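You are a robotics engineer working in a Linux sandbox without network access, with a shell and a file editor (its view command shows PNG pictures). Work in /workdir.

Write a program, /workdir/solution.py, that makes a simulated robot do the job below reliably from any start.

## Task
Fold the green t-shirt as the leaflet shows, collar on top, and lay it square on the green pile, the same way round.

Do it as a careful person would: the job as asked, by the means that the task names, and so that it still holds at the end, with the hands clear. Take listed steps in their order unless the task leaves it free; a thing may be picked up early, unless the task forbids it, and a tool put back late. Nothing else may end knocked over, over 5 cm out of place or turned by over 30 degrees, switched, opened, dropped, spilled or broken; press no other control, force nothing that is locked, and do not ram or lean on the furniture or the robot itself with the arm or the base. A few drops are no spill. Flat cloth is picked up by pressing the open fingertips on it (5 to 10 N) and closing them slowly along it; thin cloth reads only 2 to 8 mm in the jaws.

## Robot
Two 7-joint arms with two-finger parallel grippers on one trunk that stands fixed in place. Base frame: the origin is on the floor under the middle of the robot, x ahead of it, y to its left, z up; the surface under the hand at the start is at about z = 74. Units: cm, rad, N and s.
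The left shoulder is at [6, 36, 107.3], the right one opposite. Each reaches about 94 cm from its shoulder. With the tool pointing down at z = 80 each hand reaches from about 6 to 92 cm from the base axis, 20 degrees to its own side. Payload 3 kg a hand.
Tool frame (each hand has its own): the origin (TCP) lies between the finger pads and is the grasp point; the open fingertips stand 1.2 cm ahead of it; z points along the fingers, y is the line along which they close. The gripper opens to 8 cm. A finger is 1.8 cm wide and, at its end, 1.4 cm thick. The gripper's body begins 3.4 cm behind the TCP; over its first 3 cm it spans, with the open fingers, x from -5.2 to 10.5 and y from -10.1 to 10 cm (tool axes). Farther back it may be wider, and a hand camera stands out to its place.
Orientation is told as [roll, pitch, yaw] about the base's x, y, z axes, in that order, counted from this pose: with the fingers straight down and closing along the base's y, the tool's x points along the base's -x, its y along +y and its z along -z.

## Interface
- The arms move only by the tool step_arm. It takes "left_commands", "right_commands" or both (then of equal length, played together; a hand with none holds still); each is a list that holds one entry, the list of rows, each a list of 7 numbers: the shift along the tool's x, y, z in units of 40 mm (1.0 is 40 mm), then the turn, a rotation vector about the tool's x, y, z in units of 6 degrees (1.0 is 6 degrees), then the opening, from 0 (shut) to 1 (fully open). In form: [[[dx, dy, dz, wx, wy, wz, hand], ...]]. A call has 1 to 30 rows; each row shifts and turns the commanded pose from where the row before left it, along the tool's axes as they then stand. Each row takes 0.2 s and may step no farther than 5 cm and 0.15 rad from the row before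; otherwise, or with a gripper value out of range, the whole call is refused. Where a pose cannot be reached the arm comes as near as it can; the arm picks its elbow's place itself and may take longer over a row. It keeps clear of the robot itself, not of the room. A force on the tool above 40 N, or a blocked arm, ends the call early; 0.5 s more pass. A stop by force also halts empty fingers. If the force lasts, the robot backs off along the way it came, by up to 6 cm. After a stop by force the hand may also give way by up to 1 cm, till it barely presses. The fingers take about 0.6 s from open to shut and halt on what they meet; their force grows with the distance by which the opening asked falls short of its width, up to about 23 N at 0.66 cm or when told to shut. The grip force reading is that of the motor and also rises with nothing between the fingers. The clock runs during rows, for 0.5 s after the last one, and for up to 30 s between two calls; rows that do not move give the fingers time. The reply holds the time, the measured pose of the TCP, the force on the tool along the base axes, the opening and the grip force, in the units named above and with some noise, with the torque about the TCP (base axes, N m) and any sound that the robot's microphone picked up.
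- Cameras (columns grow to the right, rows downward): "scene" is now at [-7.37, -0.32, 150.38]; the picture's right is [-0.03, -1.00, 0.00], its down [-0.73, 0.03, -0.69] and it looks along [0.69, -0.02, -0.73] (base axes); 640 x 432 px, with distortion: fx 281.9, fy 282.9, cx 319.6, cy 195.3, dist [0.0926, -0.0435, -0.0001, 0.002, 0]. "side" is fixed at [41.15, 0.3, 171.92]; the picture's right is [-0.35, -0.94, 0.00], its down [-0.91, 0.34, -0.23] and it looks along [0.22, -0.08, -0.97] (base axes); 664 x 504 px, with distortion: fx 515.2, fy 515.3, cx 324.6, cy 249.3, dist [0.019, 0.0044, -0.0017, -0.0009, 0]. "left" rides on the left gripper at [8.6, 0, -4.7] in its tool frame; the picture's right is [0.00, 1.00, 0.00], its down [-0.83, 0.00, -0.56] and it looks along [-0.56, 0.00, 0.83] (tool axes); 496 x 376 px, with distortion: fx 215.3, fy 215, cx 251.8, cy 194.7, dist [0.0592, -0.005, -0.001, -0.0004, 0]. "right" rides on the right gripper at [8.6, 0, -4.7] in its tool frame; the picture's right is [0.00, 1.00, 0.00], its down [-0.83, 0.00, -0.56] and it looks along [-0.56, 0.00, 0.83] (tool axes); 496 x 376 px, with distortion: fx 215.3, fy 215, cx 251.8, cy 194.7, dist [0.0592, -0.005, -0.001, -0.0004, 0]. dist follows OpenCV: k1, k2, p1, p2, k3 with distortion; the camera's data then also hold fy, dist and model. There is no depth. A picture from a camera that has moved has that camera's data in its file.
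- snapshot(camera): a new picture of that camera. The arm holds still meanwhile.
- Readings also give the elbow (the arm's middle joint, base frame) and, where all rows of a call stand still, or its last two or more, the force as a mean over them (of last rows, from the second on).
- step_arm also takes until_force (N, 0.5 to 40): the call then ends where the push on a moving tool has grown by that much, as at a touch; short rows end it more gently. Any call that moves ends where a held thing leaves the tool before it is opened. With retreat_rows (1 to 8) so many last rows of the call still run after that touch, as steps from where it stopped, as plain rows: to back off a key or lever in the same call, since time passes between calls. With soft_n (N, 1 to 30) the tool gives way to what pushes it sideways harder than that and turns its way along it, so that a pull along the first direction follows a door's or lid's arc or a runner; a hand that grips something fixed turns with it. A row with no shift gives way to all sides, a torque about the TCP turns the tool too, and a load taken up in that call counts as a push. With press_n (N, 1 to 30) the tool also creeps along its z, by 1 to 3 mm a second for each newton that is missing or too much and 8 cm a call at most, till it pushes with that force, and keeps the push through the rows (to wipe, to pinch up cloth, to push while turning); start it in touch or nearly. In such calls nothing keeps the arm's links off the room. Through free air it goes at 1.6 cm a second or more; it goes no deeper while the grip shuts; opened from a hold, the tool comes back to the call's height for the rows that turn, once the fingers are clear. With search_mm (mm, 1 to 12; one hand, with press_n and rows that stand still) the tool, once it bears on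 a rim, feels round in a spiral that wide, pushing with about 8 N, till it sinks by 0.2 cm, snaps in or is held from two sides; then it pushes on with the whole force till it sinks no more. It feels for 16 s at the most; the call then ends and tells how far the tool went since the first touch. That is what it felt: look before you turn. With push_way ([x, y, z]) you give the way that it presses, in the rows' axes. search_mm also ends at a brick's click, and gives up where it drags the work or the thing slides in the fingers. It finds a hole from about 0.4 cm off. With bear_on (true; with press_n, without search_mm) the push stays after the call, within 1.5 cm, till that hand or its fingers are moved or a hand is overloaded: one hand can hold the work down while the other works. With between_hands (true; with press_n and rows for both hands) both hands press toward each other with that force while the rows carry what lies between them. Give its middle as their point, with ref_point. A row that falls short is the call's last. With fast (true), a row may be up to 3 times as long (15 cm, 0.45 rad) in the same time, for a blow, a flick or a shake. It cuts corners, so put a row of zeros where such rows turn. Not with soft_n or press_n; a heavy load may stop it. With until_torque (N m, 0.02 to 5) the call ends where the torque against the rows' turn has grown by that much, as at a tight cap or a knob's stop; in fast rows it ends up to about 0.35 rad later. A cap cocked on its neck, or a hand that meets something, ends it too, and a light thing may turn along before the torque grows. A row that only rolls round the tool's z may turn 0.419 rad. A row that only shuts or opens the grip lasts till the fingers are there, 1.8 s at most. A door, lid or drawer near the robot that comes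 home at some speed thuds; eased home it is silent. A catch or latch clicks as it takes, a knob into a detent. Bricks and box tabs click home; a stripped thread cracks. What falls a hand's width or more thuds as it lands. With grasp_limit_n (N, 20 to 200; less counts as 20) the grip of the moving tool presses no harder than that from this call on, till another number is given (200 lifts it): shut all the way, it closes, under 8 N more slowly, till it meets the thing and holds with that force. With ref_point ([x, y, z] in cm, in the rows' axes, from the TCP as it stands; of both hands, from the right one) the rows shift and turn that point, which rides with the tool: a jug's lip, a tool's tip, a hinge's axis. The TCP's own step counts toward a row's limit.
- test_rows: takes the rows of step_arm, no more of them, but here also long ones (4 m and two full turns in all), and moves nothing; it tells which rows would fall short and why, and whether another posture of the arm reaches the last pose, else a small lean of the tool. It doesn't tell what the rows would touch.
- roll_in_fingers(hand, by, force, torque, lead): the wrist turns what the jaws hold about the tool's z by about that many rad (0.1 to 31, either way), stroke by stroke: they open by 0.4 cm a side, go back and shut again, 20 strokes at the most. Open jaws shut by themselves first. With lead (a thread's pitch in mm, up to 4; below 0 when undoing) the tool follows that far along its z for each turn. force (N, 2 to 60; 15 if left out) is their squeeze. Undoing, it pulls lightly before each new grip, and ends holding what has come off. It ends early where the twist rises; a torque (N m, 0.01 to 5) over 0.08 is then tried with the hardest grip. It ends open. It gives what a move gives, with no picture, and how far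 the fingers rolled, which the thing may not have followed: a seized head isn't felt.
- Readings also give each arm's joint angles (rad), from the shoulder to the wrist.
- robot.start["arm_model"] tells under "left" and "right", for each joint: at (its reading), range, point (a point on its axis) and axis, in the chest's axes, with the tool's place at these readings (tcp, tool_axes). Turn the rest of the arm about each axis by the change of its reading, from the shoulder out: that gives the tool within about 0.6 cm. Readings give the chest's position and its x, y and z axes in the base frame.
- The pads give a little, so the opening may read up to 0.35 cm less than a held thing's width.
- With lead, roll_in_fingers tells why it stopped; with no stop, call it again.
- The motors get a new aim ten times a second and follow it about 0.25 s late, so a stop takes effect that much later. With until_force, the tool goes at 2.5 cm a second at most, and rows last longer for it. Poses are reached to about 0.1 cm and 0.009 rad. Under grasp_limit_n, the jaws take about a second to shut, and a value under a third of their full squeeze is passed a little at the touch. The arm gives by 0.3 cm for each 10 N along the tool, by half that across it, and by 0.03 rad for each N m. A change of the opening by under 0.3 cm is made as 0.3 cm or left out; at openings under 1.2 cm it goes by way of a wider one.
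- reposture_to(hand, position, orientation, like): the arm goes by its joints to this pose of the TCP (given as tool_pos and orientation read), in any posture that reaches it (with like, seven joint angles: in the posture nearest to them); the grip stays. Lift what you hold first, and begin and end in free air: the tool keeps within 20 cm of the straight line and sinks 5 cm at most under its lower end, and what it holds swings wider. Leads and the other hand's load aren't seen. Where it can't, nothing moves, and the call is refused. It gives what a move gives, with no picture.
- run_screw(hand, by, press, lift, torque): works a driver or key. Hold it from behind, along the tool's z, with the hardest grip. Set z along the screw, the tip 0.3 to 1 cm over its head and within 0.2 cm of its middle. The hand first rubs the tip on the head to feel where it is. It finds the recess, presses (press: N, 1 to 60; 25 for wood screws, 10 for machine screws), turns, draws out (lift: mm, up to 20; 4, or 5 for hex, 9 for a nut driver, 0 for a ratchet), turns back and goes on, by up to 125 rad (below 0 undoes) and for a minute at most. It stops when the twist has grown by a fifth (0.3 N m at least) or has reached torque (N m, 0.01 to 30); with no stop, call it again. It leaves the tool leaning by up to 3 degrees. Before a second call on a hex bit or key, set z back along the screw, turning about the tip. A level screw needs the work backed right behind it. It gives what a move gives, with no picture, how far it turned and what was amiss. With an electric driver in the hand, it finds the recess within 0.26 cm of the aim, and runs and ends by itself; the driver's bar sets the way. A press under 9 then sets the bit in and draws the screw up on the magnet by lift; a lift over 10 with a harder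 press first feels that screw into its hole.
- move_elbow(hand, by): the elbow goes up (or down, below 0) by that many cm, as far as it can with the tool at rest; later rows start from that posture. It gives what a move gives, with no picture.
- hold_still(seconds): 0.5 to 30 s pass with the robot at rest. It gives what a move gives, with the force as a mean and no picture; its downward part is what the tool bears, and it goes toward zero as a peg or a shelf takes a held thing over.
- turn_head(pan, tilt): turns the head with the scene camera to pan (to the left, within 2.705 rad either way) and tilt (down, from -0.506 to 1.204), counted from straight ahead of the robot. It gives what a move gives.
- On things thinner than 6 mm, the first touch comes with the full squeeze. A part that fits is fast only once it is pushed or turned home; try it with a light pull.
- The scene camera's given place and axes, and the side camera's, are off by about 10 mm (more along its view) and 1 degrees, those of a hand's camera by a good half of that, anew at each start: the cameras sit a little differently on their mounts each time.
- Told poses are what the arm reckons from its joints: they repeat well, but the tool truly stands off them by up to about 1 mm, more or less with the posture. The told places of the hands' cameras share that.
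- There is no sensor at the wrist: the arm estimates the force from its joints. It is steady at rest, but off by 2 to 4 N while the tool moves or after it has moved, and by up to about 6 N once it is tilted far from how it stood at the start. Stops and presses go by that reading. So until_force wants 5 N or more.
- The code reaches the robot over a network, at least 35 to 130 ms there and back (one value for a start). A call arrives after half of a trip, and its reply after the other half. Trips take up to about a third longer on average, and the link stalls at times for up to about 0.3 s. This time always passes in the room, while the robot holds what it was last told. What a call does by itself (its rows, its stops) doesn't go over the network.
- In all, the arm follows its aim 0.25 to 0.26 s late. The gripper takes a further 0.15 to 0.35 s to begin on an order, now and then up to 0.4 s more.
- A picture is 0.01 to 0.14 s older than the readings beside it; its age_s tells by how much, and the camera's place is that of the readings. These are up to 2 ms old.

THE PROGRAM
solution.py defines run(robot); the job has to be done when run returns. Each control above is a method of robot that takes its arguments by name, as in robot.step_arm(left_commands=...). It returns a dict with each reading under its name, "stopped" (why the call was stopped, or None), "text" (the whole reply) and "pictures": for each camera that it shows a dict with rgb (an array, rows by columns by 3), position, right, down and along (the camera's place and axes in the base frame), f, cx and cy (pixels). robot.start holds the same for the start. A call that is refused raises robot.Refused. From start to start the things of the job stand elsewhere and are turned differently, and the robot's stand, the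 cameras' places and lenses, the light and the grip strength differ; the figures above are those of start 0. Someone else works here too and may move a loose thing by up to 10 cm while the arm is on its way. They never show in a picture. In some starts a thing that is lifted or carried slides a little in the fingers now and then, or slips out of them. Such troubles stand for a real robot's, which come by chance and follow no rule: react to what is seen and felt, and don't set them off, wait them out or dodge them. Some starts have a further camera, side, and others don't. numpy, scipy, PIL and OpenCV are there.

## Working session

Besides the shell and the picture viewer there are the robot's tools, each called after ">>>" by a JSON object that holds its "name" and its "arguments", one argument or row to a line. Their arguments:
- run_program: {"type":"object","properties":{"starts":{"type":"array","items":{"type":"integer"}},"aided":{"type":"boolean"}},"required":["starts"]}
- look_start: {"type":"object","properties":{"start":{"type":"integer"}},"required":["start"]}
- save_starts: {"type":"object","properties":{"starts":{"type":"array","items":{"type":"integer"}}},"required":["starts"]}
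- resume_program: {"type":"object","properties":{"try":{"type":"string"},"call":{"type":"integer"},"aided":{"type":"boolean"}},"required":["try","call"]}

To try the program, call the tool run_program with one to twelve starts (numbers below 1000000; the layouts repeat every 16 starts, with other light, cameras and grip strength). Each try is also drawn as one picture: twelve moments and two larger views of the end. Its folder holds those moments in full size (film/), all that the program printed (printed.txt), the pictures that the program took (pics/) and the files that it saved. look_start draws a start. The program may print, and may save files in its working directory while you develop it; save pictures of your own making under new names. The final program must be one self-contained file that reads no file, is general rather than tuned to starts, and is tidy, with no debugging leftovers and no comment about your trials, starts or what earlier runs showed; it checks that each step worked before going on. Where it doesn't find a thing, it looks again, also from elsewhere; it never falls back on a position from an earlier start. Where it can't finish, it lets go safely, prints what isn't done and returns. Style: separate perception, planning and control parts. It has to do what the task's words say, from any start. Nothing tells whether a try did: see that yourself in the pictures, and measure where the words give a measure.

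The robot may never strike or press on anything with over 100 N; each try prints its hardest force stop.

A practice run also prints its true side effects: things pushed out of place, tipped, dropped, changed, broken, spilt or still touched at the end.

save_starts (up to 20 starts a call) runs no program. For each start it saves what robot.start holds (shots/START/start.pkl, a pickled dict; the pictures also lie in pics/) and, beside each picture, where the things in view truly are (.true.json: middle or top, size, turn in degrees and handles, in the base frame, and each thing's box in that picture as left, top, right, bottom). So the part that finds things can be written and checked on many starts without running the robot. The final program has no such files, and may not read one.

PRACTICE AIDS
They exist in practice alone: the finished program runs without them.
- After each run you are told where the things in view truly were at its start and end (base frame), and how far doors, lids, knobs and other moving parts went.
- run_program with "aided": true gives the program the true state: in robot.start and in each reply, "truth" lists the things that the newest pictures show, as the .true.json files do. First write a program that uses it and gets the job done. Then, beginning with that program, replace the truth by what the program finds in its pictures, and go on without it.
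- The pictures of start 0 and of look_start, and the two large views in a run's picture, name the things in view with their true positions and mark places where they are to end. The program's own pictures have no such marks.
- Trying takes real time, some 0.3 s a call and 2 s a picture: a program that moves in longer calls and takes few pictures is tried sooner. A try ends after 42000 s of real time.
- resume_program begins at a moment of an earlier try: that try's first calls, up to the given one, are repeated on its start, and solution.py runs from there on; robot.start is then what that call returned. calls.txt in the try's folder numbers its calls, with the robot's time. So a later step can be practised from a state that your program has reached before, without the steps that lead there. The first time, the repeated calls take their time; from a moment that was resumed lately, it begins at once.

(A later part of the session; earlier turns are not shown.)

>>> {"name": "run_program", "arguments": {
  "starts": [100,101,102,103,104,105,106,107,108,109,110,111]
}}

```text
start 100: the program ran to its end; ended at 277 s after 151 calls; force stops 0; side effects: none; picture: runs/026_start100/film.png
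truly, at the start (base frame, cm): green t-shirt middle [59.9, 23.0, 76.8], its own corners (two of the hem, then the upper outer ends) [[59.0, 16.5, 74.2], [67.3, 20.5, 74.2], [69.5, 23.9, 74.1], [52.4, 17.5, 74.1]], the middle of its top edge [60.6, 33.1, 74.2], 20% lying open; t-shirt leaflet middle [80.4, 8.7, 87.3], turned -96.0 degrees; folded green t-shirt middle [47.4, -2.2, 77.1], turned -108.0 degrees; folded green t-shirt middle [48.0, -3.2, 75.0], turned -110.0 degrees
truly, at the end (base frame, cm): green t-shirt middle [45.0, -2.3, 79.6], its own corners (two of the hem, then the upper outer ends) [[55.7, -0.8, 78.7], [49.2, -11.1, 78.6], [51.0, -4.7, 79.5], [47.8, -6.4, 79.4]], the middle of its top edge [55.2, -7.0, 78.3], 29% lying open

start 101: the program ran to its end; ended at 287 s after 154 calls; force stops 0; side effects: none; picture: runs/026_start101/film.png
truly, at the start (base frame, cm): green t-shirt middle [44.9, 14.8, 76.8], its own corners (two of the hem, then the upper outer ends) [[44.8, 8.3, 74.2], [52.5, 13.2, 74.2], [54.4, 16.8, 74.1], [38.1, 8.5, 74.1]], the middle of its top edge [44.5, 25.0, 74.2], 21% lying open; folded green t-shirt middle [35.5, -25.5, 77.1], turned -83.0 degrees; folded green t-shirt middle [36.9, -25.8, 75.0], turned -86.0 degrees
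truly, at the end (base frame, cm): green t-shirt middle [32.1, -26.2, 79.8], its own corners (two of the hem, then the upper outer ends) [[36.2, -23.3, 78.6], [38.1, -33.0, 78.3], [35.8, -28.3, 80.4], [37.2, -21.6, 78.7]], the middle of its top edge [45.2, -26.0, 78.3], 28% lying open; folded green t-shirt middle [34.5, -26.2, 77.1], turned -87.0 degrees; folded green t-shirt middle [35.9, -25.7, 75.0], turned -87.0 degrees

start 102: the program ran to its end; ended at 202 s after 116 calls; force stops 0; side effects: none; picture: runs/026_start102/film.png
truly, at the start (base frame, cm): green t-shirt middle [49.8, 7.7, 76.8], its own corners (two of the hem, then the upper outer ends) [[48.2, 1.3, 74.2], [56.9, 4.5, 74.2], [59.5, 7.6, 74.1], [41.7, 3.0, 74.1]], the middle of its top edge [51.5, 17.7, 74.2], 20% lying open; t-shirt leaflet middle [81.3, 3.4, 87.3], turned -88.0 degrees; folded green t-shirt middle [51.1, -32.0, 77.1], turned -91.0 degrees; folded green t-shirt middle [52.1, -33.0, 75.0], turned -94.0 degrees
truly, at the end (base frame, cm): green t-shirt middle [50.1, -32.1, 79.5], its own corners (two of the hem, then the upper outer ends) [[57.7, -29.0, 78.8], [57.9, -36.9, 79.0], [55.7, -27.5, 80.8], [52.3, -33.2, 79.2]], the middle of its top edge [61.9, -33.0, 78.3], 28% lying open; folded green t-shirt middle [51.1, -32.0, 77.1], turned -91.0 degrees; folded green t-shirt middle [52.1, -33.0, 75.0], turned -94.0 degrees

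start 103: the program ran to its end; ended at 231 s after 128 calls; force stops 0; side effects: none; picture: runs/026_start103/film.png
truly, at the start (base frame, cm): green t-shirt middle [58.2, 27.1, 76.8], its own corners (two of the hem, then the upper outer ends) [[54.3, 21.8, 74.2], [63.5, 21.5, 74.2], [67.1, 23.4, 74.1], [48.9, 25.8, 74.1]], the middle of its top edge [63.5, 35.8, 74.2], 20% lying open; folded green t-shirt middle [50.5, -7.4, 77.1], turned -76.0 degrees; folded green t-shirt middle [51.9, -7.3, 75.0], turned -79.0 degrees; t-shirt leaflet middle [83.8, 14.3, 87.3], turned -77.0 degrees
truly, at the end (base frame, cm): green t-shirt middle [50.5, -7.9, 79.7], its own corners (two of the hem, then the upper outer ends) [[58.1, -3.0, 78.6], [58.3, -10.9, 78.7], [56.4, -7.4, 79.8], [54.4, -11.4, 80.5]], the middle of its top edge [62.2, -5.8, 78.3], 28% lying open

start 104: the program ran to its end; ended at 225 s after 136 calls; force stops 0; side effects: none; picture: runs/026_start104/film.png
truly, at the start (base frame, cm): green t-shirt middle [46.2, 5.5, 76.8], its own corners (two of the hem, then the upper outer ends) [[45.8, -1.0, 74.2], [53.7, 3.7, 74.2], [55.7, 7.3, 74.1], [39.1, -0.6, 74.1]], the middle of its top edge [46.0, 15.7, 74.2], 20% lying open; folded green t-shirt middle [43.1, -35.2, 77.1], turned -106.0 degrees; folded green t-shirt middle [43.7, -36.3, 75.0], turned -109.0 degrees; t-shirt leaflet middle [73.3, 6.6, 87.3], turned -84.0 degrees
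truly, at the end (base frame, cm): green t-shirt middle [44.3, -35.6, 79.6], its own corners (two of the hem, then the upper outer ends) [[53.0, -33.1, 79.1], [47.7, -42.0, 78.6], [47.8, -41.3, 78.7], [51.6, -33.3, 79.7]], the middle of its top edge [56.2, -39.6, 77.1], 30% lying open; folded green t-shirt middle [44.7, -35.7, 77.1], turned -106.0 degrees; folded green t-shirt middle [44.9, -36.6, 75.0], turned -108.0 degrees

start 105: the program ran to its end; ended at 222 s after 128 calls; force stops 0; side effects: none; picture: runs/026_start105/film.png
truly, at the start (base frame, cm): green t-shirt middle [53.7, 4.2, 76.8], its own corners (two of the hem, then the upper outer ends) [[52.0, -2.1, 74.2], [60.7, 0.9, 74.2], [63.4, 3.9, 74.1], [45.5, -0.3, 74.1]], the middle of its top edge [55.6, 14.2, 74.2], 20% lying open; folded green t-shirt middle [48.3, -39.0, 77.1], turned -108.0 degrees; folded green t-shirt middle [48.9, -39.9, 75.0], turned -111.0 degrees; t-shirt leaflet middle [86.3, -2.8, 87.3], turned -108.0 degrees
truly, at the end (base frame, cm): green t-shirt middle [48.0, -38.1, 79.6], its own corners (two of the hem, then the upper outer ends) [[55.3, -37.5, 78.6], [52.2, -43.8, 78.9], [53.8, -42.5, 78.5], [55.4, -36.4, 78.9]], the middle of its top edge [59.8, -41.3, 78.1], 28% lying open; folded green t-shirt middle [48.5, -38.2, 77.1], turned -106.0 degrees; folded green t-shirt middle [49.3, -39.3, 75.0], turned -108.0 degrees

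start 106: the program ran to its end; ended at 402 s after 225 calls; force stops 0; side effects: none; picture: runs/026_start106/film.png
truly, at the start (base frame, cm): green t-shirt middle [68.8, 15.4, 76.8], its own corners (two of the hem, then the upper outer ends) [[68.1, 8.9, 74.2], [76.3, 13.1, 74.2], [78.4, 16.5, 74.1], [61.4, 9.7, 74.1]], the middle of its top edge [69.3, 25.5, 74.2], 20% lying open; folded green t-shirt middle [53.8, -17.2, 77.1], turned -75.0 degrees; folded green t-shirt middle [55.1, -17.0, 75.0], turned -78.0 degrees
truly, at the end (base frame, cm): green t-shirt middle [53.5, -17.5, 79.5], its own corners (two of the hem, then the upper outer ends) [[59.7, -13.4, 78.8], [62.3, -20.2, 79.4], [60.9, -17.7, 79.5], [59.4, -14.3, 78.8]], the middle of its top edge [64.8, -14.5, 78.3], 28% lying open
fold_and_stack: the cloth is not between the fingers

start 107: the program ran to its end; ended at 448 s after 232 calls; force stops 0; side effects: none; picture: runs/026_start107/film.png
truly, at the start (base frame, cm): green t-shirt middle [42.3, 25.7, 76.8], its own corners (two of the hem, then the upper outer ends) [[39.9, 19.6, 74.2], [48.9, 21.6, 74.2], [51.9, 24.3, 74.1], [33.7, 22.1, 74.1]], the middle of its top edge [45.3, 35.4, 74.2], 20% lying open; folded green t-shirt middle [36.9, -5.8, 77.1], turned -106.0 degrees; folded green t-shirt middle [37.6, -6.9, 75.0], turned -109.0 degrees; t-shirt leaflet middle [74.8, 20.5, 87.3], turned -81.0 degrees
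truly, at the end (base frame, cm): green t-shirt middle [34.7, -6.0, 79.6], its own corners (two of the hem, then the upper outer ends) [[44.3, -6.0, 78.9], [42.2, -13.6, 78.8], [36.0, -12.5, 79.4], [39.2, -3.2, 80.5]], the middle of its top edge [45.2, -9.8, 78.3], 27% lying open

start 108: the program ran to its end; ended at 197 s after 112 calls; force stops 0; side effects: none; picture: runs/026_start108/film.png
truly, at the start (base frame, cm): green t-shirt middle [59.8, -1.0, 76.8], its own corners (two of the hem, then the upper outer ends) [[58.3, -7.4, 74.2], [66.9, -4.2, 74.2], [69.5, -1.0, 74.1], [51.8, -5.8, 74.1]], the middle of its top edge [61.4, 9.0, 74.2], 21% lying open; folded green t-shirt middle [52.3, -27.9, 77.1], turned -73.0 degrees; folded green t-shirt middle [53.7, -27.8, 75.0], turned -76.0 degrees
truly, at the end (base frame, cm): green t-shirt middle [51.5, -27.6, 79.5], its own corners (two of the hem, then the upper outer ends) [[57.3, -22.4, 78.6], [59.9, -29.0, 78.6], [59.6, -30.2, 79.0], [57.1, -21.7, 78.8]], the middle of its top edge [63.0, -23.7, 78.3], 28% lying open; folded green t-shirt middle [52.3, -27.9, 77.1], turned -73.0 degrees; folded green t-shirt middle [53.7, -27.8, 75.0], turned -76.0 degrees

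start 109: the program ran to its end; ended at 984 s after 552 calls; force stops 0; side effects: none; picture: runs/026_start109/film.png
truly, at the start (base frame, cm): green t-shirt middle [46.5, -10.2, 76.8], its own corners (two of the hem, then the upper outer ends) [[46.8, -16.7, 74.2], [54.2, -11.2, 74.2], [55.8, -7.5, 74.1], [40.1, -17.0, 74.1]], the middle of its top edge [45.3, -0.1, 74.2], 20% lying open; folded green t-shirt middle [42.4, -44.5, 77.1], turned -89.0 degrees; folded green t-shirt middle [43.5, -45.3, 75.0], turned -92.0 degrees; t-shirt leaflet middle [71.8, -23.1, 87.3], turned -92.0 degrees
truly, at the end (base frame, cm): green t-shirt middle [34.7, 6.1, 75.5], its own corners (two of the hem, then the upper outer ends) [[33.5, -13.3, 74.3], [35.5, 7.3, 77.5], [24.8, 21.4, 76.0], [46.5, -5.1, 74.1]], the middle of its top edge [43.1, 16.3, 74.6], 41% lying open; folded green t-shirt middle [42.1, -44.7, 77.1], turned -87.0 degrees; folded green t-shirt middle [43.6, -44.3, 75.0], turned -87.0 degrees
fold_and_stack: the hem is not folded up neatly
fold_and_stack: no print shows on top of the pile
fold_and_stack: the hem is not folded up neatly
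fold_and_stack: the shirt does not come to lie smooth and face down
Not done: the shirt does not lie neatly folded on the pile.

start 110: the program ran to its end; ended at 628 s after 346 calls; force stops 0; side effects: none; picture: runs/026_start110/film.png
truly, at the start (base frame, cm): green t-shirt middle [65.9, 28.3, 76.8], its own corners (two of the hem, then the upper outer ends) [[64.9, 21.8, 74.2], [73.2, 25.7, 74.2], [75.5, 29.1, 74.1], [58.3, 22.9, 74.1]], the middle of its top edge [66.7, 38.4, 74.2], 21% lying open; folded green t-shirt middle [59.5, -1.1, 77.1], turned -57.0 degrees; folded green t-shirt middle [60.7, -1.5, 75.0], turned -59.0 degrees
truly, at the end (base frame, cm): green t-shirt middle [58.2, -3.1, 79.5], its own corners (two of the hem, then the upper outer ends) [[62.1, 4.5, 78.6], [68.8, -2.9, 78.9], [58.9, 0.4, 79.8], [64.7, -3.3, 79.0]], the middle of its top edge [68.3, 2.7, 78.3], 28% lying open
fold_and_stack: the shirt does not lie square on the pile
fold_and_stack: a move was cut short (out of reach)

start 111: the program ran to its end; ended at 540 s after 286 calls; force stops 0; side effects: none; picture: runs/026_start111/film.png
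truly, at the start (base frame, cm): green t-shirt middle [59.3, -17.2, 76.8], its own corners (two of the hem, then the upper outer ends) [[56.7, -23.2, 74.2], [65.7, -21.6, 74.2], [68.8, -19.0, 74.1], [50.6, -20.4, 74.1]], the middle of its top edge [62.8, -7.6, 74.2], 20% lying open; folded green t-shirt middle [53.7, -43.9, 77.1], turned -108.0 degrees; folded green t-shirt middle [54.3, -44.9, 75.0], turned -110.0 degrees
truly, at the end (base frame, cm): green t-shirt middle [51.7, -42.9, 79.6], its own corners (two of the hem, then the upper outer ends) [[59.9, -40.2, 79.7], [57.5, -49.1, 78.7], [55.0, -46.4, 79.0], [55.2, -38.5, 80.1]], the middle of its top edge [62.9, -47.3, 78.4], 28% lying open; folded green t-shirt middle [53.2, -42.9, 77.1], turned -103.0 degrees; folded green t-shirt middle [53.7, -44.1, 75.0], turned -105.0 degrees
```

```bash
cd /workdir; ls runs | tail -15; cmp solution.py dev/solution_026.py && echo same; wc -l solution.py; for s in 100 101 102 103 104 105 106 107 108 109 110 111; do echo "== $s"; cat runs/026_start$s/printed.txt | tail -15; done
```

```text
025_start94
025_start95
025_start97
026_start100
026_start101
026_start102
026_start103
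026_start104
026_start105
026_start106
026_start107
026_start108
026_start109
026_start110
026_start111
same
1347 solution.py
== 100
== 101
== 102
== 103
== 104
== 105
== 106
fold_and_stack: the cloth is not between the fingers
== 107
== 108
== 109
fold_and_stack: the hem is not folded up neatly
fold_and_stack: no print shows on top of the pile
fold_and_stack: the hem is not folded up neatly
fold_and_stack: the shirt does not come to lie smooth and face down
Not done: the shirt does not lie neatly folded on the pile.
== 110
fold_and_stack: the shirt does not lie square on the pile
fold_and_stack: a move was cut short (out of reach)
== 111
```

View /workdir/runs/026_start109/film.png

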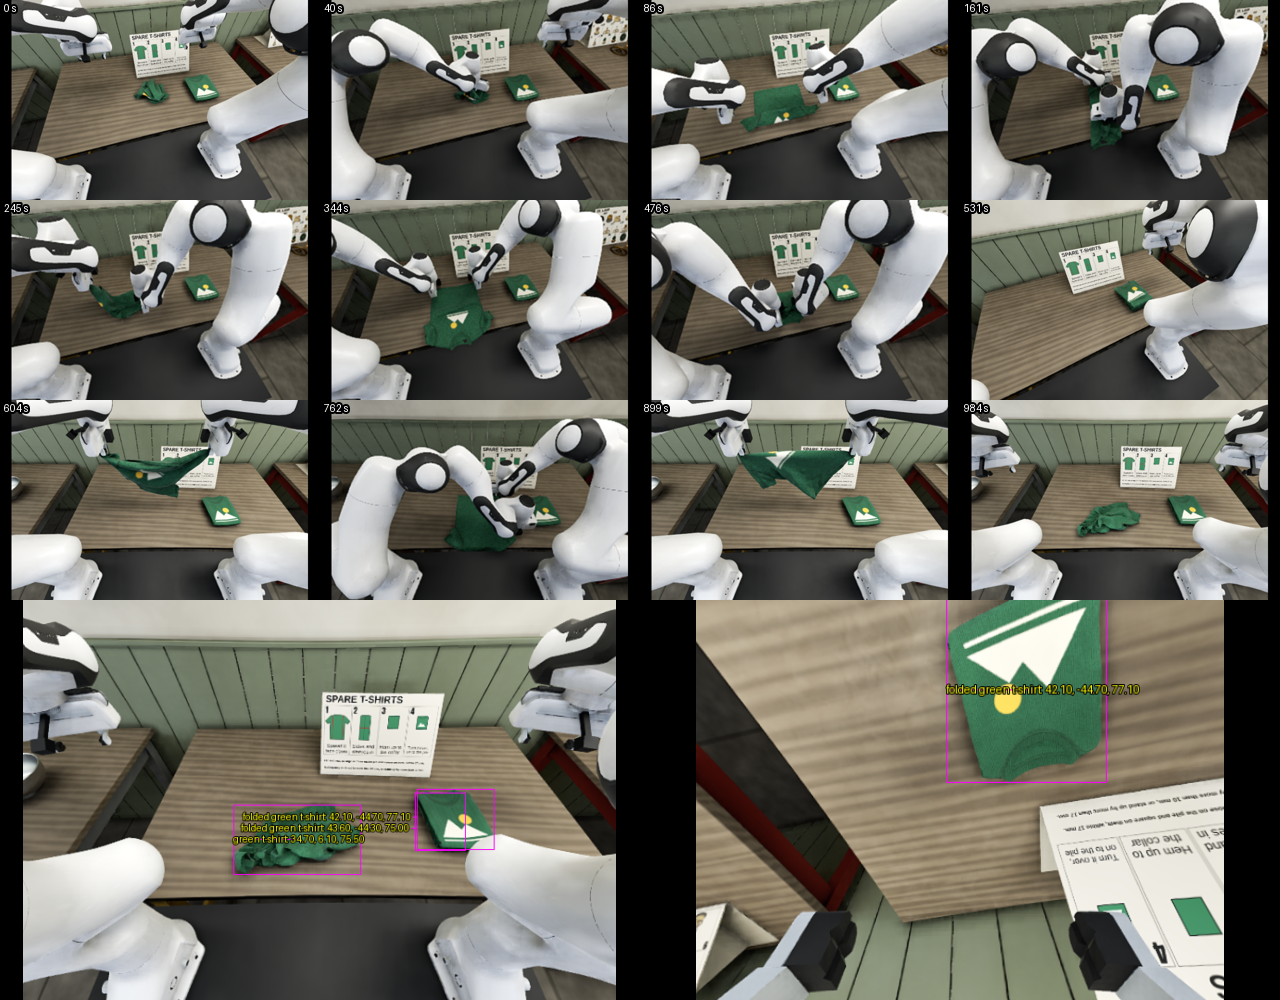

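```bash
cd /workdir; ls runs/026_start109 runs/026_start109/film runs/026_start109/pics | head -150; ls runs/026_start100 runs/026_start100/film
```

```text
runs/026_start109:
calls.txt
film
film.png
pics
printed.txt
solution.py

runs/026_start109/film:
00_0s.png
01_40s.png
02_86s.png
03_161s.png
04_245s.png
05_344s.png
06_476s.png
07_531s.png
08_604s.png
09_762s.png
10_899s.png
11_984s.png

runs/026_start109/pics:
000_left.json
000_left.png
000_right.json
000_right.png
000_scene.json
000_scene.png
000_side.json
000_side.png
002_scene.json
002_scene.png
004_right.json
004_right.png
006_right.json
006_right.png
009_right.json
009_right.png
011_right.json
011_right.png
014_left.json
014_left.png
016_left.json
016_left.png
018_left.json
018_left.png
021_left.json
021_left.png
023_right.json
023_right.png
025_scene.json
025_scene.png
027_right.json
027_right.png
029_scene.json
029_scene.png
031_left.json
031_left.png
044_left.json
044_left.png
056_right.json
056_right.png
066_scene.json
066_scene.png
072_left.json
072_left.png
084_left.json
084_left.png
098_left.json
098_left.png
108_left.json
108_left.png
118_left.json
118_left.png
126_left.json
126_left.png
140_left.json
140_left.png
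148_right.json
148_right.png
150_scene.json
150_scene.png
152_left.json
152_left.png
163_left.json
163_left.png
173_right.json
173_right.png
181_scene.json
181_scene.png
186_right.json
186_right.png
195_scene.json
195_scene.png
200_left.json
200_left.png
209_scene.json
209_scene.png
214_right.json
214_right.png
222_scene.json
222_scene.png
227_left.json
227_left.png
237_left.json
237_left.png
240_left.json
240_left.png
250_right.json
250_right.png
259_scene.json
259_scene.png
264_left.json
264_left.png
278_left.json
278_left.png
288_left.json
288_left.png
296_left.json
296_left.png
305_left.json
305_left.png
314_left.json
314_left.png
316_right.json
316_right.png
322_right.json
322_right.png
335_right.json
335_right.png
343_scene.json
343_scene.png
345_scene.json
345_scene.png
347_scene.json
347_scene.png
349_scene.json
349_scene.png
360_scene.json
360_scene.png
362_left.json
362_left.png
372_left.json
372_left.png
382_right.json
382_right.png
390_scene.json
390_scene.png
395_right.json
runs/026_start100:
calls.txt
film
film.png
pics
printed.txt
solution.py

runs/026_start100/film:
00_0s.png
01_15s.png
02_36s.png
03_52s.png
04_71s.png
05_96s.png
06_109s.png
07_131s.png
08_156s.png
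09_186s.png
10_236s.png
11_277s.png
```

```bash
cd /workdir; ls runs/026_start109/pics | tail -30; cat solution.py | sed -n 1,420p
```

```text
495_left.json
495_left.png
507_left.json
507_left.png
514_right.json
514_right.png
516_scene.json
516_scene.png
518_left.json
518_left.png
528_left.json
528_left.png
537_right.json
537_right.png
546_scene.json
546_scene.png
551_right.json
551_right.png
559_scene.json
559_scene.png
564_right.json
564_right.png
571_scene.json
571_scene.png
576_left.json
576_left.png
584_scene.json
584_scene.png
596_right.json
596_right.png
"""Spreads a crumpled t-shirt, folds it as the leaflet shows and lays it on its pile.

The shirt is hung by its sleeves, laid face down and smoothed from its hem. Both hands then fold in
the sides, fold the hem up and turn the packet over on to the pile. A pile that is in the way or out
of reach is slid aside and back. Each step is checked, and the shirt is spread anew if one fails.

Parts: geometry, perception (pictures to outlines), planning (outlines to poses), control (poses to
rows) and the job. Lengths are in cm and angles in rad, in the robot's base frame.
"""
import contextlib
import itertools
import time

import cv2
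import numpy as np
from scipy.optimize import least_squares
from scipy.spatial.transform import Rotation

HANDS = ('left', 'right')
SIGN = {'left': 1, 'right': -1}
TABLE = 74.0
PILE_TOP = TABLE + 4    # a first guess
SHIRT_LENGTH, SHIRT_WIDTH = 42.6, 32.0
SLEEVE = (34.0, 24.5)   # its tip's distance from the hem and from the middle line
BODY = (3.0, 20.0)      # between these distances from the hem the sides are straight


class Trouble(Exception):
    """A step did not turn out as it should."""


# ---------------------------------------------------------------- geometry

def unit(v):
    v = np.asarray(v, float)
    return v / max(np.linalg.norm(v), 1e-9)


def heading(v):
    return float(np.arctan2(v[1], v[0]))


def along(angle):
    return np.array([np.cos(angle), np.sin(angle)])


def across(v):
    return np.array([-v[1], v[0]])


def wrap(angle):
    return (angle + np.pi) % (2 * np.pi) - np.pi


def at(xy, z):
    return np.array([xy[0], xy[1], z], float)


def distance(a, b):
    return np.linalg.norm(np.asarray(a, float) - b, axis=-1)


def beyond(value, limit):
    return np.maximum(value - limit, 0)


def other(hand):
    return 'right' if hand == 'left' else 'left'


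def spin(vector):
    return cv2.Rodrigues(np.array(vector, float))[0]


class Frame:
    """Axes in the table's plane: u runs along `axis`, v to the left of it."""

    def __init__(self, origin, axis):
        self.origin, self.axis = np.array(origin, float), unit(axis)

    def local(self, points):
        return (np.asarray(points) - self.origin) @ np.array([self.axis, across(self.axis)]).T

    def world(self, u, v):
        return self.origin + u * self.axis + v * across(self.axis)

    def carried(self, point, before):
        """Where a point has gone that moved along with these axes from where they were before."""
        return self.world(*before.local(point))

    def mirrored(self, point):
        return self.world(*self.local(point) * [1, -1])


class Pile(Frame):
    """The top shirt of the pile; its axis points to the collar."""

    def __init__(self, origin, axis, length, width):
        super().__init__(origin, axis)
        self.length, self.width = length, width

    def corners(self):
        return np.array([self.world(u * self.length / 2, v * self.width / 2) for u in (-1, 1) for v in (-1, 1)])

    def moved_to(self, origin, axis=None):
        return Pile(origin, self.axis if axis is None else axis, self.length, self.width)


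# ---------------------------------------------------------------- perception

class View:
    """A picture and its camera, corrected by the error of the camera's mount."""

    def __init__(self, picture, camera, mount=None):
        self.picture, self.camera = picture, camera
        self.told_axes = np.array([picture['right'], picture['down'], picture['along']], float).T
        self.remount(np.zeros(6) if mount is None else mount)

    def remount(self, mount):
        self.place = np.array(self.picture['position'], float) + self.told_axes @ mount[:3]
        self.axes = self.told_axes @ spin(mount[3:])

    def project(self, points):
        lens = self.picture
        q = (np.asarray(points, float) - self.place) @ self.axes
        depth = np.maximum(q[..., 2], 1e-3)
        x, y = q[..., 0] / depth, q[..., 1] / depth
        k1, k2, p1, p2, k3 = lens['dist']
        outside = x * x + y * y > 2.6
        r2 = np.minimum(x * x + y * y, 2.6)
        gain = 1 + r2 * (k1 + r2 * (k2 + r2 * k3))
        u = lens['f'] * (x * gain + 2 * p1 * x * y + p2 * (r2 + 2 * x * x)) + lens['cx']
        v = lens['fy'] * (y * gain + 2 * p2 * x * y + p1 * (r2 + 2 * y * y)) + lens['cy']
        return np.clip(np.stack([np.where(outside, -1e3, u), v], -1), -1e4, 1e4)

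    def sample(self, points):
        rgb = np.ascontiguousarray(self.picture['rgb'])
        u, v = np.moveaxis(self.project(points).astype(np.float32), -1, 0)
        seen = (u > 1) & (u < rgb.shape[1] - 2) & (v > 1) & (v < rgb.shape[0] - 2)
        return cv2.remap(rgb, u, v, cv2.INTER_LINEAR).astype(np.float32), seen


class Chart:
    """A view resampled on the level plane at `depth`, or on the upright plane x = `depth`."""

    def __init__(self, view, low, high, depth, cell=0.2, upright=False, least_green=0.06):
        self.cell = cell
        a, b = np.meshgrid(np.arange(low[0], high[0], cell), np.arange(low[1], high[1], cell), indexing='ij')
        self.xy = np.stack([a, b], -1)
        self.rgb, self.seen = view.sample(np.insert(self.xy, 0 if upright else 2, depth, axis=-1))
        red, green, blue = np.moveaxis(cv2.GaussianBlur(self.rgb, (0, 0), 0.6), -1, 0)
        greenness = (green - red) / (green + red + 8)
        sure = (greenness > 0.15) & (green > blue) & self.seen
        rest = self.seen & ~sure
        level = (np.median(greenness[sure]) + np.median(greenness[rest])) / 2 if sure.any() and rest.any() else 0.15
        self.green = (greenness > np.clip(level, least_green, 0.17)) & (green > 0.98 * blue) & self.seen
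        pale = np.minimum(red, green)
        warm = (red > 0.85 * green) & (green > 0.68 * red)
        self.yellow = (pale - blue > np.minimum(0.42 * pale, 55)) & warm & self.seen

    def cells(self, length):
        return int(round(length / self.cell))

    def area(self, mask):
        return float(mask.sum()) * self.cell ** 2

    def middle(self, mask):
        return self.xy[mask].mean(0)

    def blobs(self, mask, least):
        """The connected parts of a mask that cover `least` cm2 or more, largest first."""
        _, labels, stats, _ = cv2.connectedComponentsWithStats(mask.astype(np.uint8), connectivity=4)
        areas = stats[1:, cv2.CC_STAT_AREA] * self.cell ** 2
        return [labels == k + 1 for k in np.argsort(-areas) if areas[k] >= least]

    def rim(self, mask):
        outline = max(contours(mask), key=len)[:, 0]
        return self.xy[outline[:, 1], outline[:, 0]]

    def covers(self, points):
        """Which cells lie within the convex hull of these points."""
        cells = np.round((np.asarray(points) - self.xy[0, 0]) / self.cell).astype(np.int32)
        mask = np.zeros(self.seen.shape, np.uint8)
        return cv2.fillConvexPoly(mask, cv2.convexHull(np.ascontiguousarray(cells[:, ::-1])), 1) > 0


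def contours(mask):
    return cv2.findContours(mask.astype(np.uint8), cv2.RETR_EXTERNAL, cv2.CHAIN_APPROX_NONE)[0]


def filled(mask):
    return cv2.drawContours(np.zeros(mask.shape, np.uint8), contours(mask), -1, 1, -1) > 0


def grown(mask, cells):
    disc = cv2.getStructuringElement(cv2.MORPH_ELLIPSE, (2 * abs(cells) + 1,) * 2)
    return (cv2.dilate if cells > 0 else cv2.erode)(mask.astype(np.uint8), disc) > 0


def fit_line(x, y):
    """The line (slope, offset) that most of the points follow, and their scatter about it."""
    if len(x) < 8 or np.ptp(x) < 2:
        raise Trouble('an edge of the shirt is not to be seen')
    weight = np.ones(len(x))
    for _ in range(5):
        line = np.polyfit(x, y, 1, w=weight)
        miss = y - np.polyval(line, x)
        weight = 1 / np.sqrt(1 + (miss / 0.3) ** 2)
    return line, float(np.percentile(np.abs(miss), 90))


class Shape(Frame):
    """An outline with one square end and two sides that are straight for a stretch of u.
    u runs from that end, v from the middle between the sides; the given frame is a first guess."""

    def __init__(self, points, origin, axis, straight):
        super().__init__(origin, axis)
        u, v = self.local(points).T
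        near = u < u.min() + 12
        middle = (v[near].min() + v[near].max()) / 2
        end = near & (np.abs(v - middle) < 0.3 * np.ptp(v[near]))
        (slope, start), _ = fit_line(v[end] - middle, u[end])
        self.origin, self.axis = self.world(start, middle), along(heading(self.axis) - np.arctan(slope))
        for _ in range(4):
            u, v = self.local(points).T
            body = (u > straight[0]) & (u < straight[1])
            (left, left_scatter), (right, right_scatter) = (fit_line(u[body & (v * s > 0)], v[body & (v * s > 0)])
                                                            for s in (1, -1))
            self.widths = np.poly1d(left - right)
            self.width = float(self.widths(np.mean(straight)))
            end = (u < 7) & (np.abs(v) < self.width / 2 - 2.5)
            (self.skew, start), end_scatter = fit_line(v[end], u[end])
            self.scatter = max(left_scatter, right_scatter, end_scatter)
            slope, offset = (left + right) / 2
            self.origin, self.axis = self.world(start, offset), along(heading(self.axis) + np.arctan(slope))
        self.u, self.v = self.local(points).T
        self.length = float(self.u[np.abs(self.v) < 8].max(initial=0))

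    def _share(self, values, percent):
        if not len(values):
            raise Trouble('a corner of the shirt is not to be seen')
        return float(np.percentile(values, percent))

    def side(self, s, u):
        """v of the outline at u, on the side whose sign is s."""
        return s * self._share(s * self.v[(np.abs(self.u - u) < 0.9) & (self.v * s > 0)], 95)

    def foot(self, v):
        """u of the square end at v."""
        return self._share(self.u[(np.abs(self.v - v) < 0.9) & (self.u < 12)], 20)

    def corner(self, s, from_end, from_side):
        """(u, v) of a point just inside a corner of the square end."""
        v = self.side(s, self.foot(s * (self.width / 2 - 3)) + 2) - s * from_side
        return self.foot(v - s * max(0, 2 - from_side)) + from_end, v

    def outermost(self, s, start):
        """(u, v) of the outline's widest bulge on side s, beyond u = start."""
        reach = np.where(self.u > start, self.v * s, -99)
        best = reach > reach.max() - 1.2
        return float(np.median(self.u[best])), s * float(np.median(reach[best]))


class Cloth:
    """The loose shirt as a view shows it on the table, with the pile left out."""

    def __init__(self, view, low, high, pile, leaflet, z):
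        wide = view.camera == 'scene'
        self.chart = chart = Chart(view, low, high, z, 0.5 if wide else 0.2, least_green=0.14 if wide else 0.06)
        off_pile = ~grown(chart.covers(pile.corners()), chart.cells(3 if wide else 1.2))
        off_leaflet = leaflet.local(chart.xy)[..., 0] < 6
        blobs = chart.blobs(grown(grown(chart.green, 2), -2) & off_pile & off_leaflet, 100)
        if not blobs:
            raise Trouble('the shirt is not to be seen')
        self.mask = filled(blobs[0])
        self.rim = chart.rim(self.mask)
        self.shows_print = chart.area(grown(self.mask & ~blobs[0], -1)) > 12

    def _depth(self):
        return cv2.distanceTransform(self.mask.astype(np.uint8), cv2.DIST_L2, 5) * self.chart.cell

    def middle(self):
        depth = self._depth()
        return self.chart.middle(depth > 0.85 * depth.max())

    def tip(self, way, inset):
        """A place to pinch, `inset` inside the part that lies farthest along `way`."""
        points = self.chart.xy[self._depth() > inset]
        return points[np.argmax(points @ way)]

    def shape(self, guess, straight):
        return Shape(self.rim, guess.origin, guess.axis, straight)


class Hanging:
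    """How the shirt hangs between two hands. Only by its sleeves does it hang square; otherwise
    a free sleeve makes a step in its outline on the side of the hand that has the wrong part."""

    def __init__(self, view, left, right, pile, top):
        x = (left[0] + right[0]) / 2
        chart = Chart(view, (right[1], TABLE + 3), (left[1], left[2] - 3), x, 0.4, True, 0.13)
        rays = np.array([at(corner, z) for corner in pile.corners() for z in (TABLE, top)]) - view.place
        before_pile = chart.covers((view.place + rays * (x - view.place[0]) / rays[:, :1])[:, 1:])
        blobs = chart.blobs(grown(grown(chart.green, 1), -1) & ~grown(before_pile, 3), 100)
        held = [blob for blob in blobs if blob[:, -8:].any()]
        if not held:
            raise Trouble('the shirt is not to be seen between the hands')
        drops = np.where(held[0], left[2] - chart.xy[..., 1], 0).max(1)
        self.drop = float(np.percentile(drops, 95))
        level = (drops > self.drop - 5).sum() * chart.cell
        self.square = (left[1] - right[1] > SHIRT_WIDTH + 6 and self.drop > 0.66 * SHIRT_LENGTH
                       and level > 0.84 * SHIRT_WIDTH)
        step = chart.cells(3.2)
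        drops = np.pad(drops, step)
        rightmost, leftmost = np.flatnonzero(drops > max(self.drop - 4, 0))[[0, -1]]
        steeper_left = drops[leftmost] - drops[leftmost + step] > drops[rightmost] - drops[rightmost - step]
        self.wrong_hand = 'left' if steeper_left else 'right'


def print_marks(view, near, z):
    """Three marks of a shirt's print near a place: the sun, and the white part's left and right end."""
    chart = Chart(view, near - 22, near + 22, z)
    blue = chart.rgb[..., 2]
    body = filled(grown(grown(chart.green, 5), -5))
    for sun in chart.blobs(chart.yellow & grown(body, -4), 6):
        middle = chart.middle(sun)
        close = (distance(chart.xy, middle) < 14.5) & body
        base, bright = np.median(blue[chart.green & close]), np.percentile(blue[close], 93)
        weight = np.clip((blue - base) / max(bright - base, 1) * 2.5 - 0.75, 0, 1) * close
        parts = chart.blobs(weight > 0.5, 3)
        if chart.area(sun) > 20 or bright < 1.4 * base or not parts:
            continue
        white = np.any(parts, axis=0)
        if not 35 < chart.area(white) < 110 or not chart.seen[grown(white | sun, 3)].all():
            continue
        white = grown(white, 2)
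        centre = np.average(chart.xy[white], 0, weight[white])
        spread, axes = np.linalg.eigh(np.cov(chart.xy[white].T, aweights=weight[white]))
        arm = axes[:, 1] * np.sqrt(spread[1]) * np.sign(across(middle - centre) @ axes[:, 1])
        return np.array([middle, centre + arm, centre - arm])
    return None


def print_frame(marks):
    """The print's own axes: u points to the collar."""
    return Frame(marks.mean(0), across(marks[2] - marks[1]))


def calibrate(views, near):
    """Each camera's mount error and the height of the pile, such that all views agree on where its print is."""
    cameras = sorted({view.camera for view in views})
    scale = np.concatenate([np.repeat([1.0, 0.017] if c == 'scene' else [0.55, 0.01], 3) for c in cameras])
    found = [(view, print_marks(view, near[:2], near[2])) for view in views]
    found = [(view, marks) for view, marks in found if marks is not None]
    if any(sum(view.camera == hand for view, _ in found) < 2 for hand in HANDS):
        raise Trouble('the print on the pile was not seen often enough')
    pixels = [view.project(np.insert(marks, 2, near[2], axis=1)) for view, marks in found]

    def mounts(x):
        return dict(zip(cameras, (x[7:] * scale).reshape(-1, 6)))

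    def misfit(x):
        marks, errors, mount = np.insert(x[:6].reshape(3, 2), 2, x[6], axis=1), [x[7:], [x[6] - near[2]]], mounts(x)
        for (view, _), seen in zip(found, pixels):
            view.remount(mount[view.camera])
            error = view.project(marks) - seen
            errors += [error.mean(0) / 0.5, (error - error.mean(0)).ravel() / 0.35]
        return np.concatenate(errors)

    first = np.r_[np.median([marks for _, marks in found], 0).ravel(), near[2], np.zeros(len(scale))]
    best = least_squares(misfit, first, loss='soft_l1', f_scale=2.0, max_nfev=15).x
    return mounts(best), float(best[6])


def find_pile_roughly(view, z):
    """About where the middle of the pile is, from a view of the whole table."""
    chart = Chart(view, (15, -75), (100, 75), z, 0.4, least_green=0.14)
    for sun in chart.blobs(chart.yellow & filled(grown(grown(chart.green, 3), -3)), 4):
        marks = print_marks(view, chart.middle(sun), z)
        if marks is not None:
            return print_frame(marks).world(3, 0)
    raise Trouble('the pile is not to be seen')


def find_print(view, near, top):
    marks = print_marks(view, near, top)
    if marks is None:
        raise Trouble('no print shows on top of the pile')
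    return print_frame(marks)


def measure_pile(view, near, top):
    """The pile's top shirt and its print, from a view from above."""
    frame = find_print(view, near, top)
    chart = Chart(view, frame.origin - 22, frame.origin + 22, top - 1)
    u, v = np.moveaxis(frame.local(chart.xy), -1, 0)
    body = filled(grown(grown(chart.green & (np.abs(v) < 14) & (np.abs(u - 4) < 16), 3), -3))
    shape = Shape(chart.rim(chart.blobs(body, 0)[0]), frame.world(-6, 0), frame.axis, (2.5, 18))
    if shape.scatter > 1.5 or not 15 < shape.width < shape.length < 28:
        raise Trouble('the edges of the pile are not to be seen')
    return Pile(shape.world(shape.length / 2, 0), shape.axis, shape.length, shape.width), frame


def follow_pile(view, near, first, top):
    """The pile as it stands now, going by its print; `first` is what measure_pile found."""
    (measured, before), now = first, find_print(view, near, top)
    origin = now.carried(measured.origin, before)
    return measured.moved_to(origin, now.carried(measured.world(1, 0), before) - origin)


def measure_stack(view, pile, top):
    """The outline of the pile with the shirt on it."""
    chart = Chart(view, pile.origin - 26, pile.origin + 26, top + 1)
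    blobs = chart.blobs(filled(grown(grown(chart.green, 3), -3)), 150)
    if not blobs:
        raise Trouble('the pile is not where it was')
    return chart.rim(blobs[0])


def find_leaflet(view):
```

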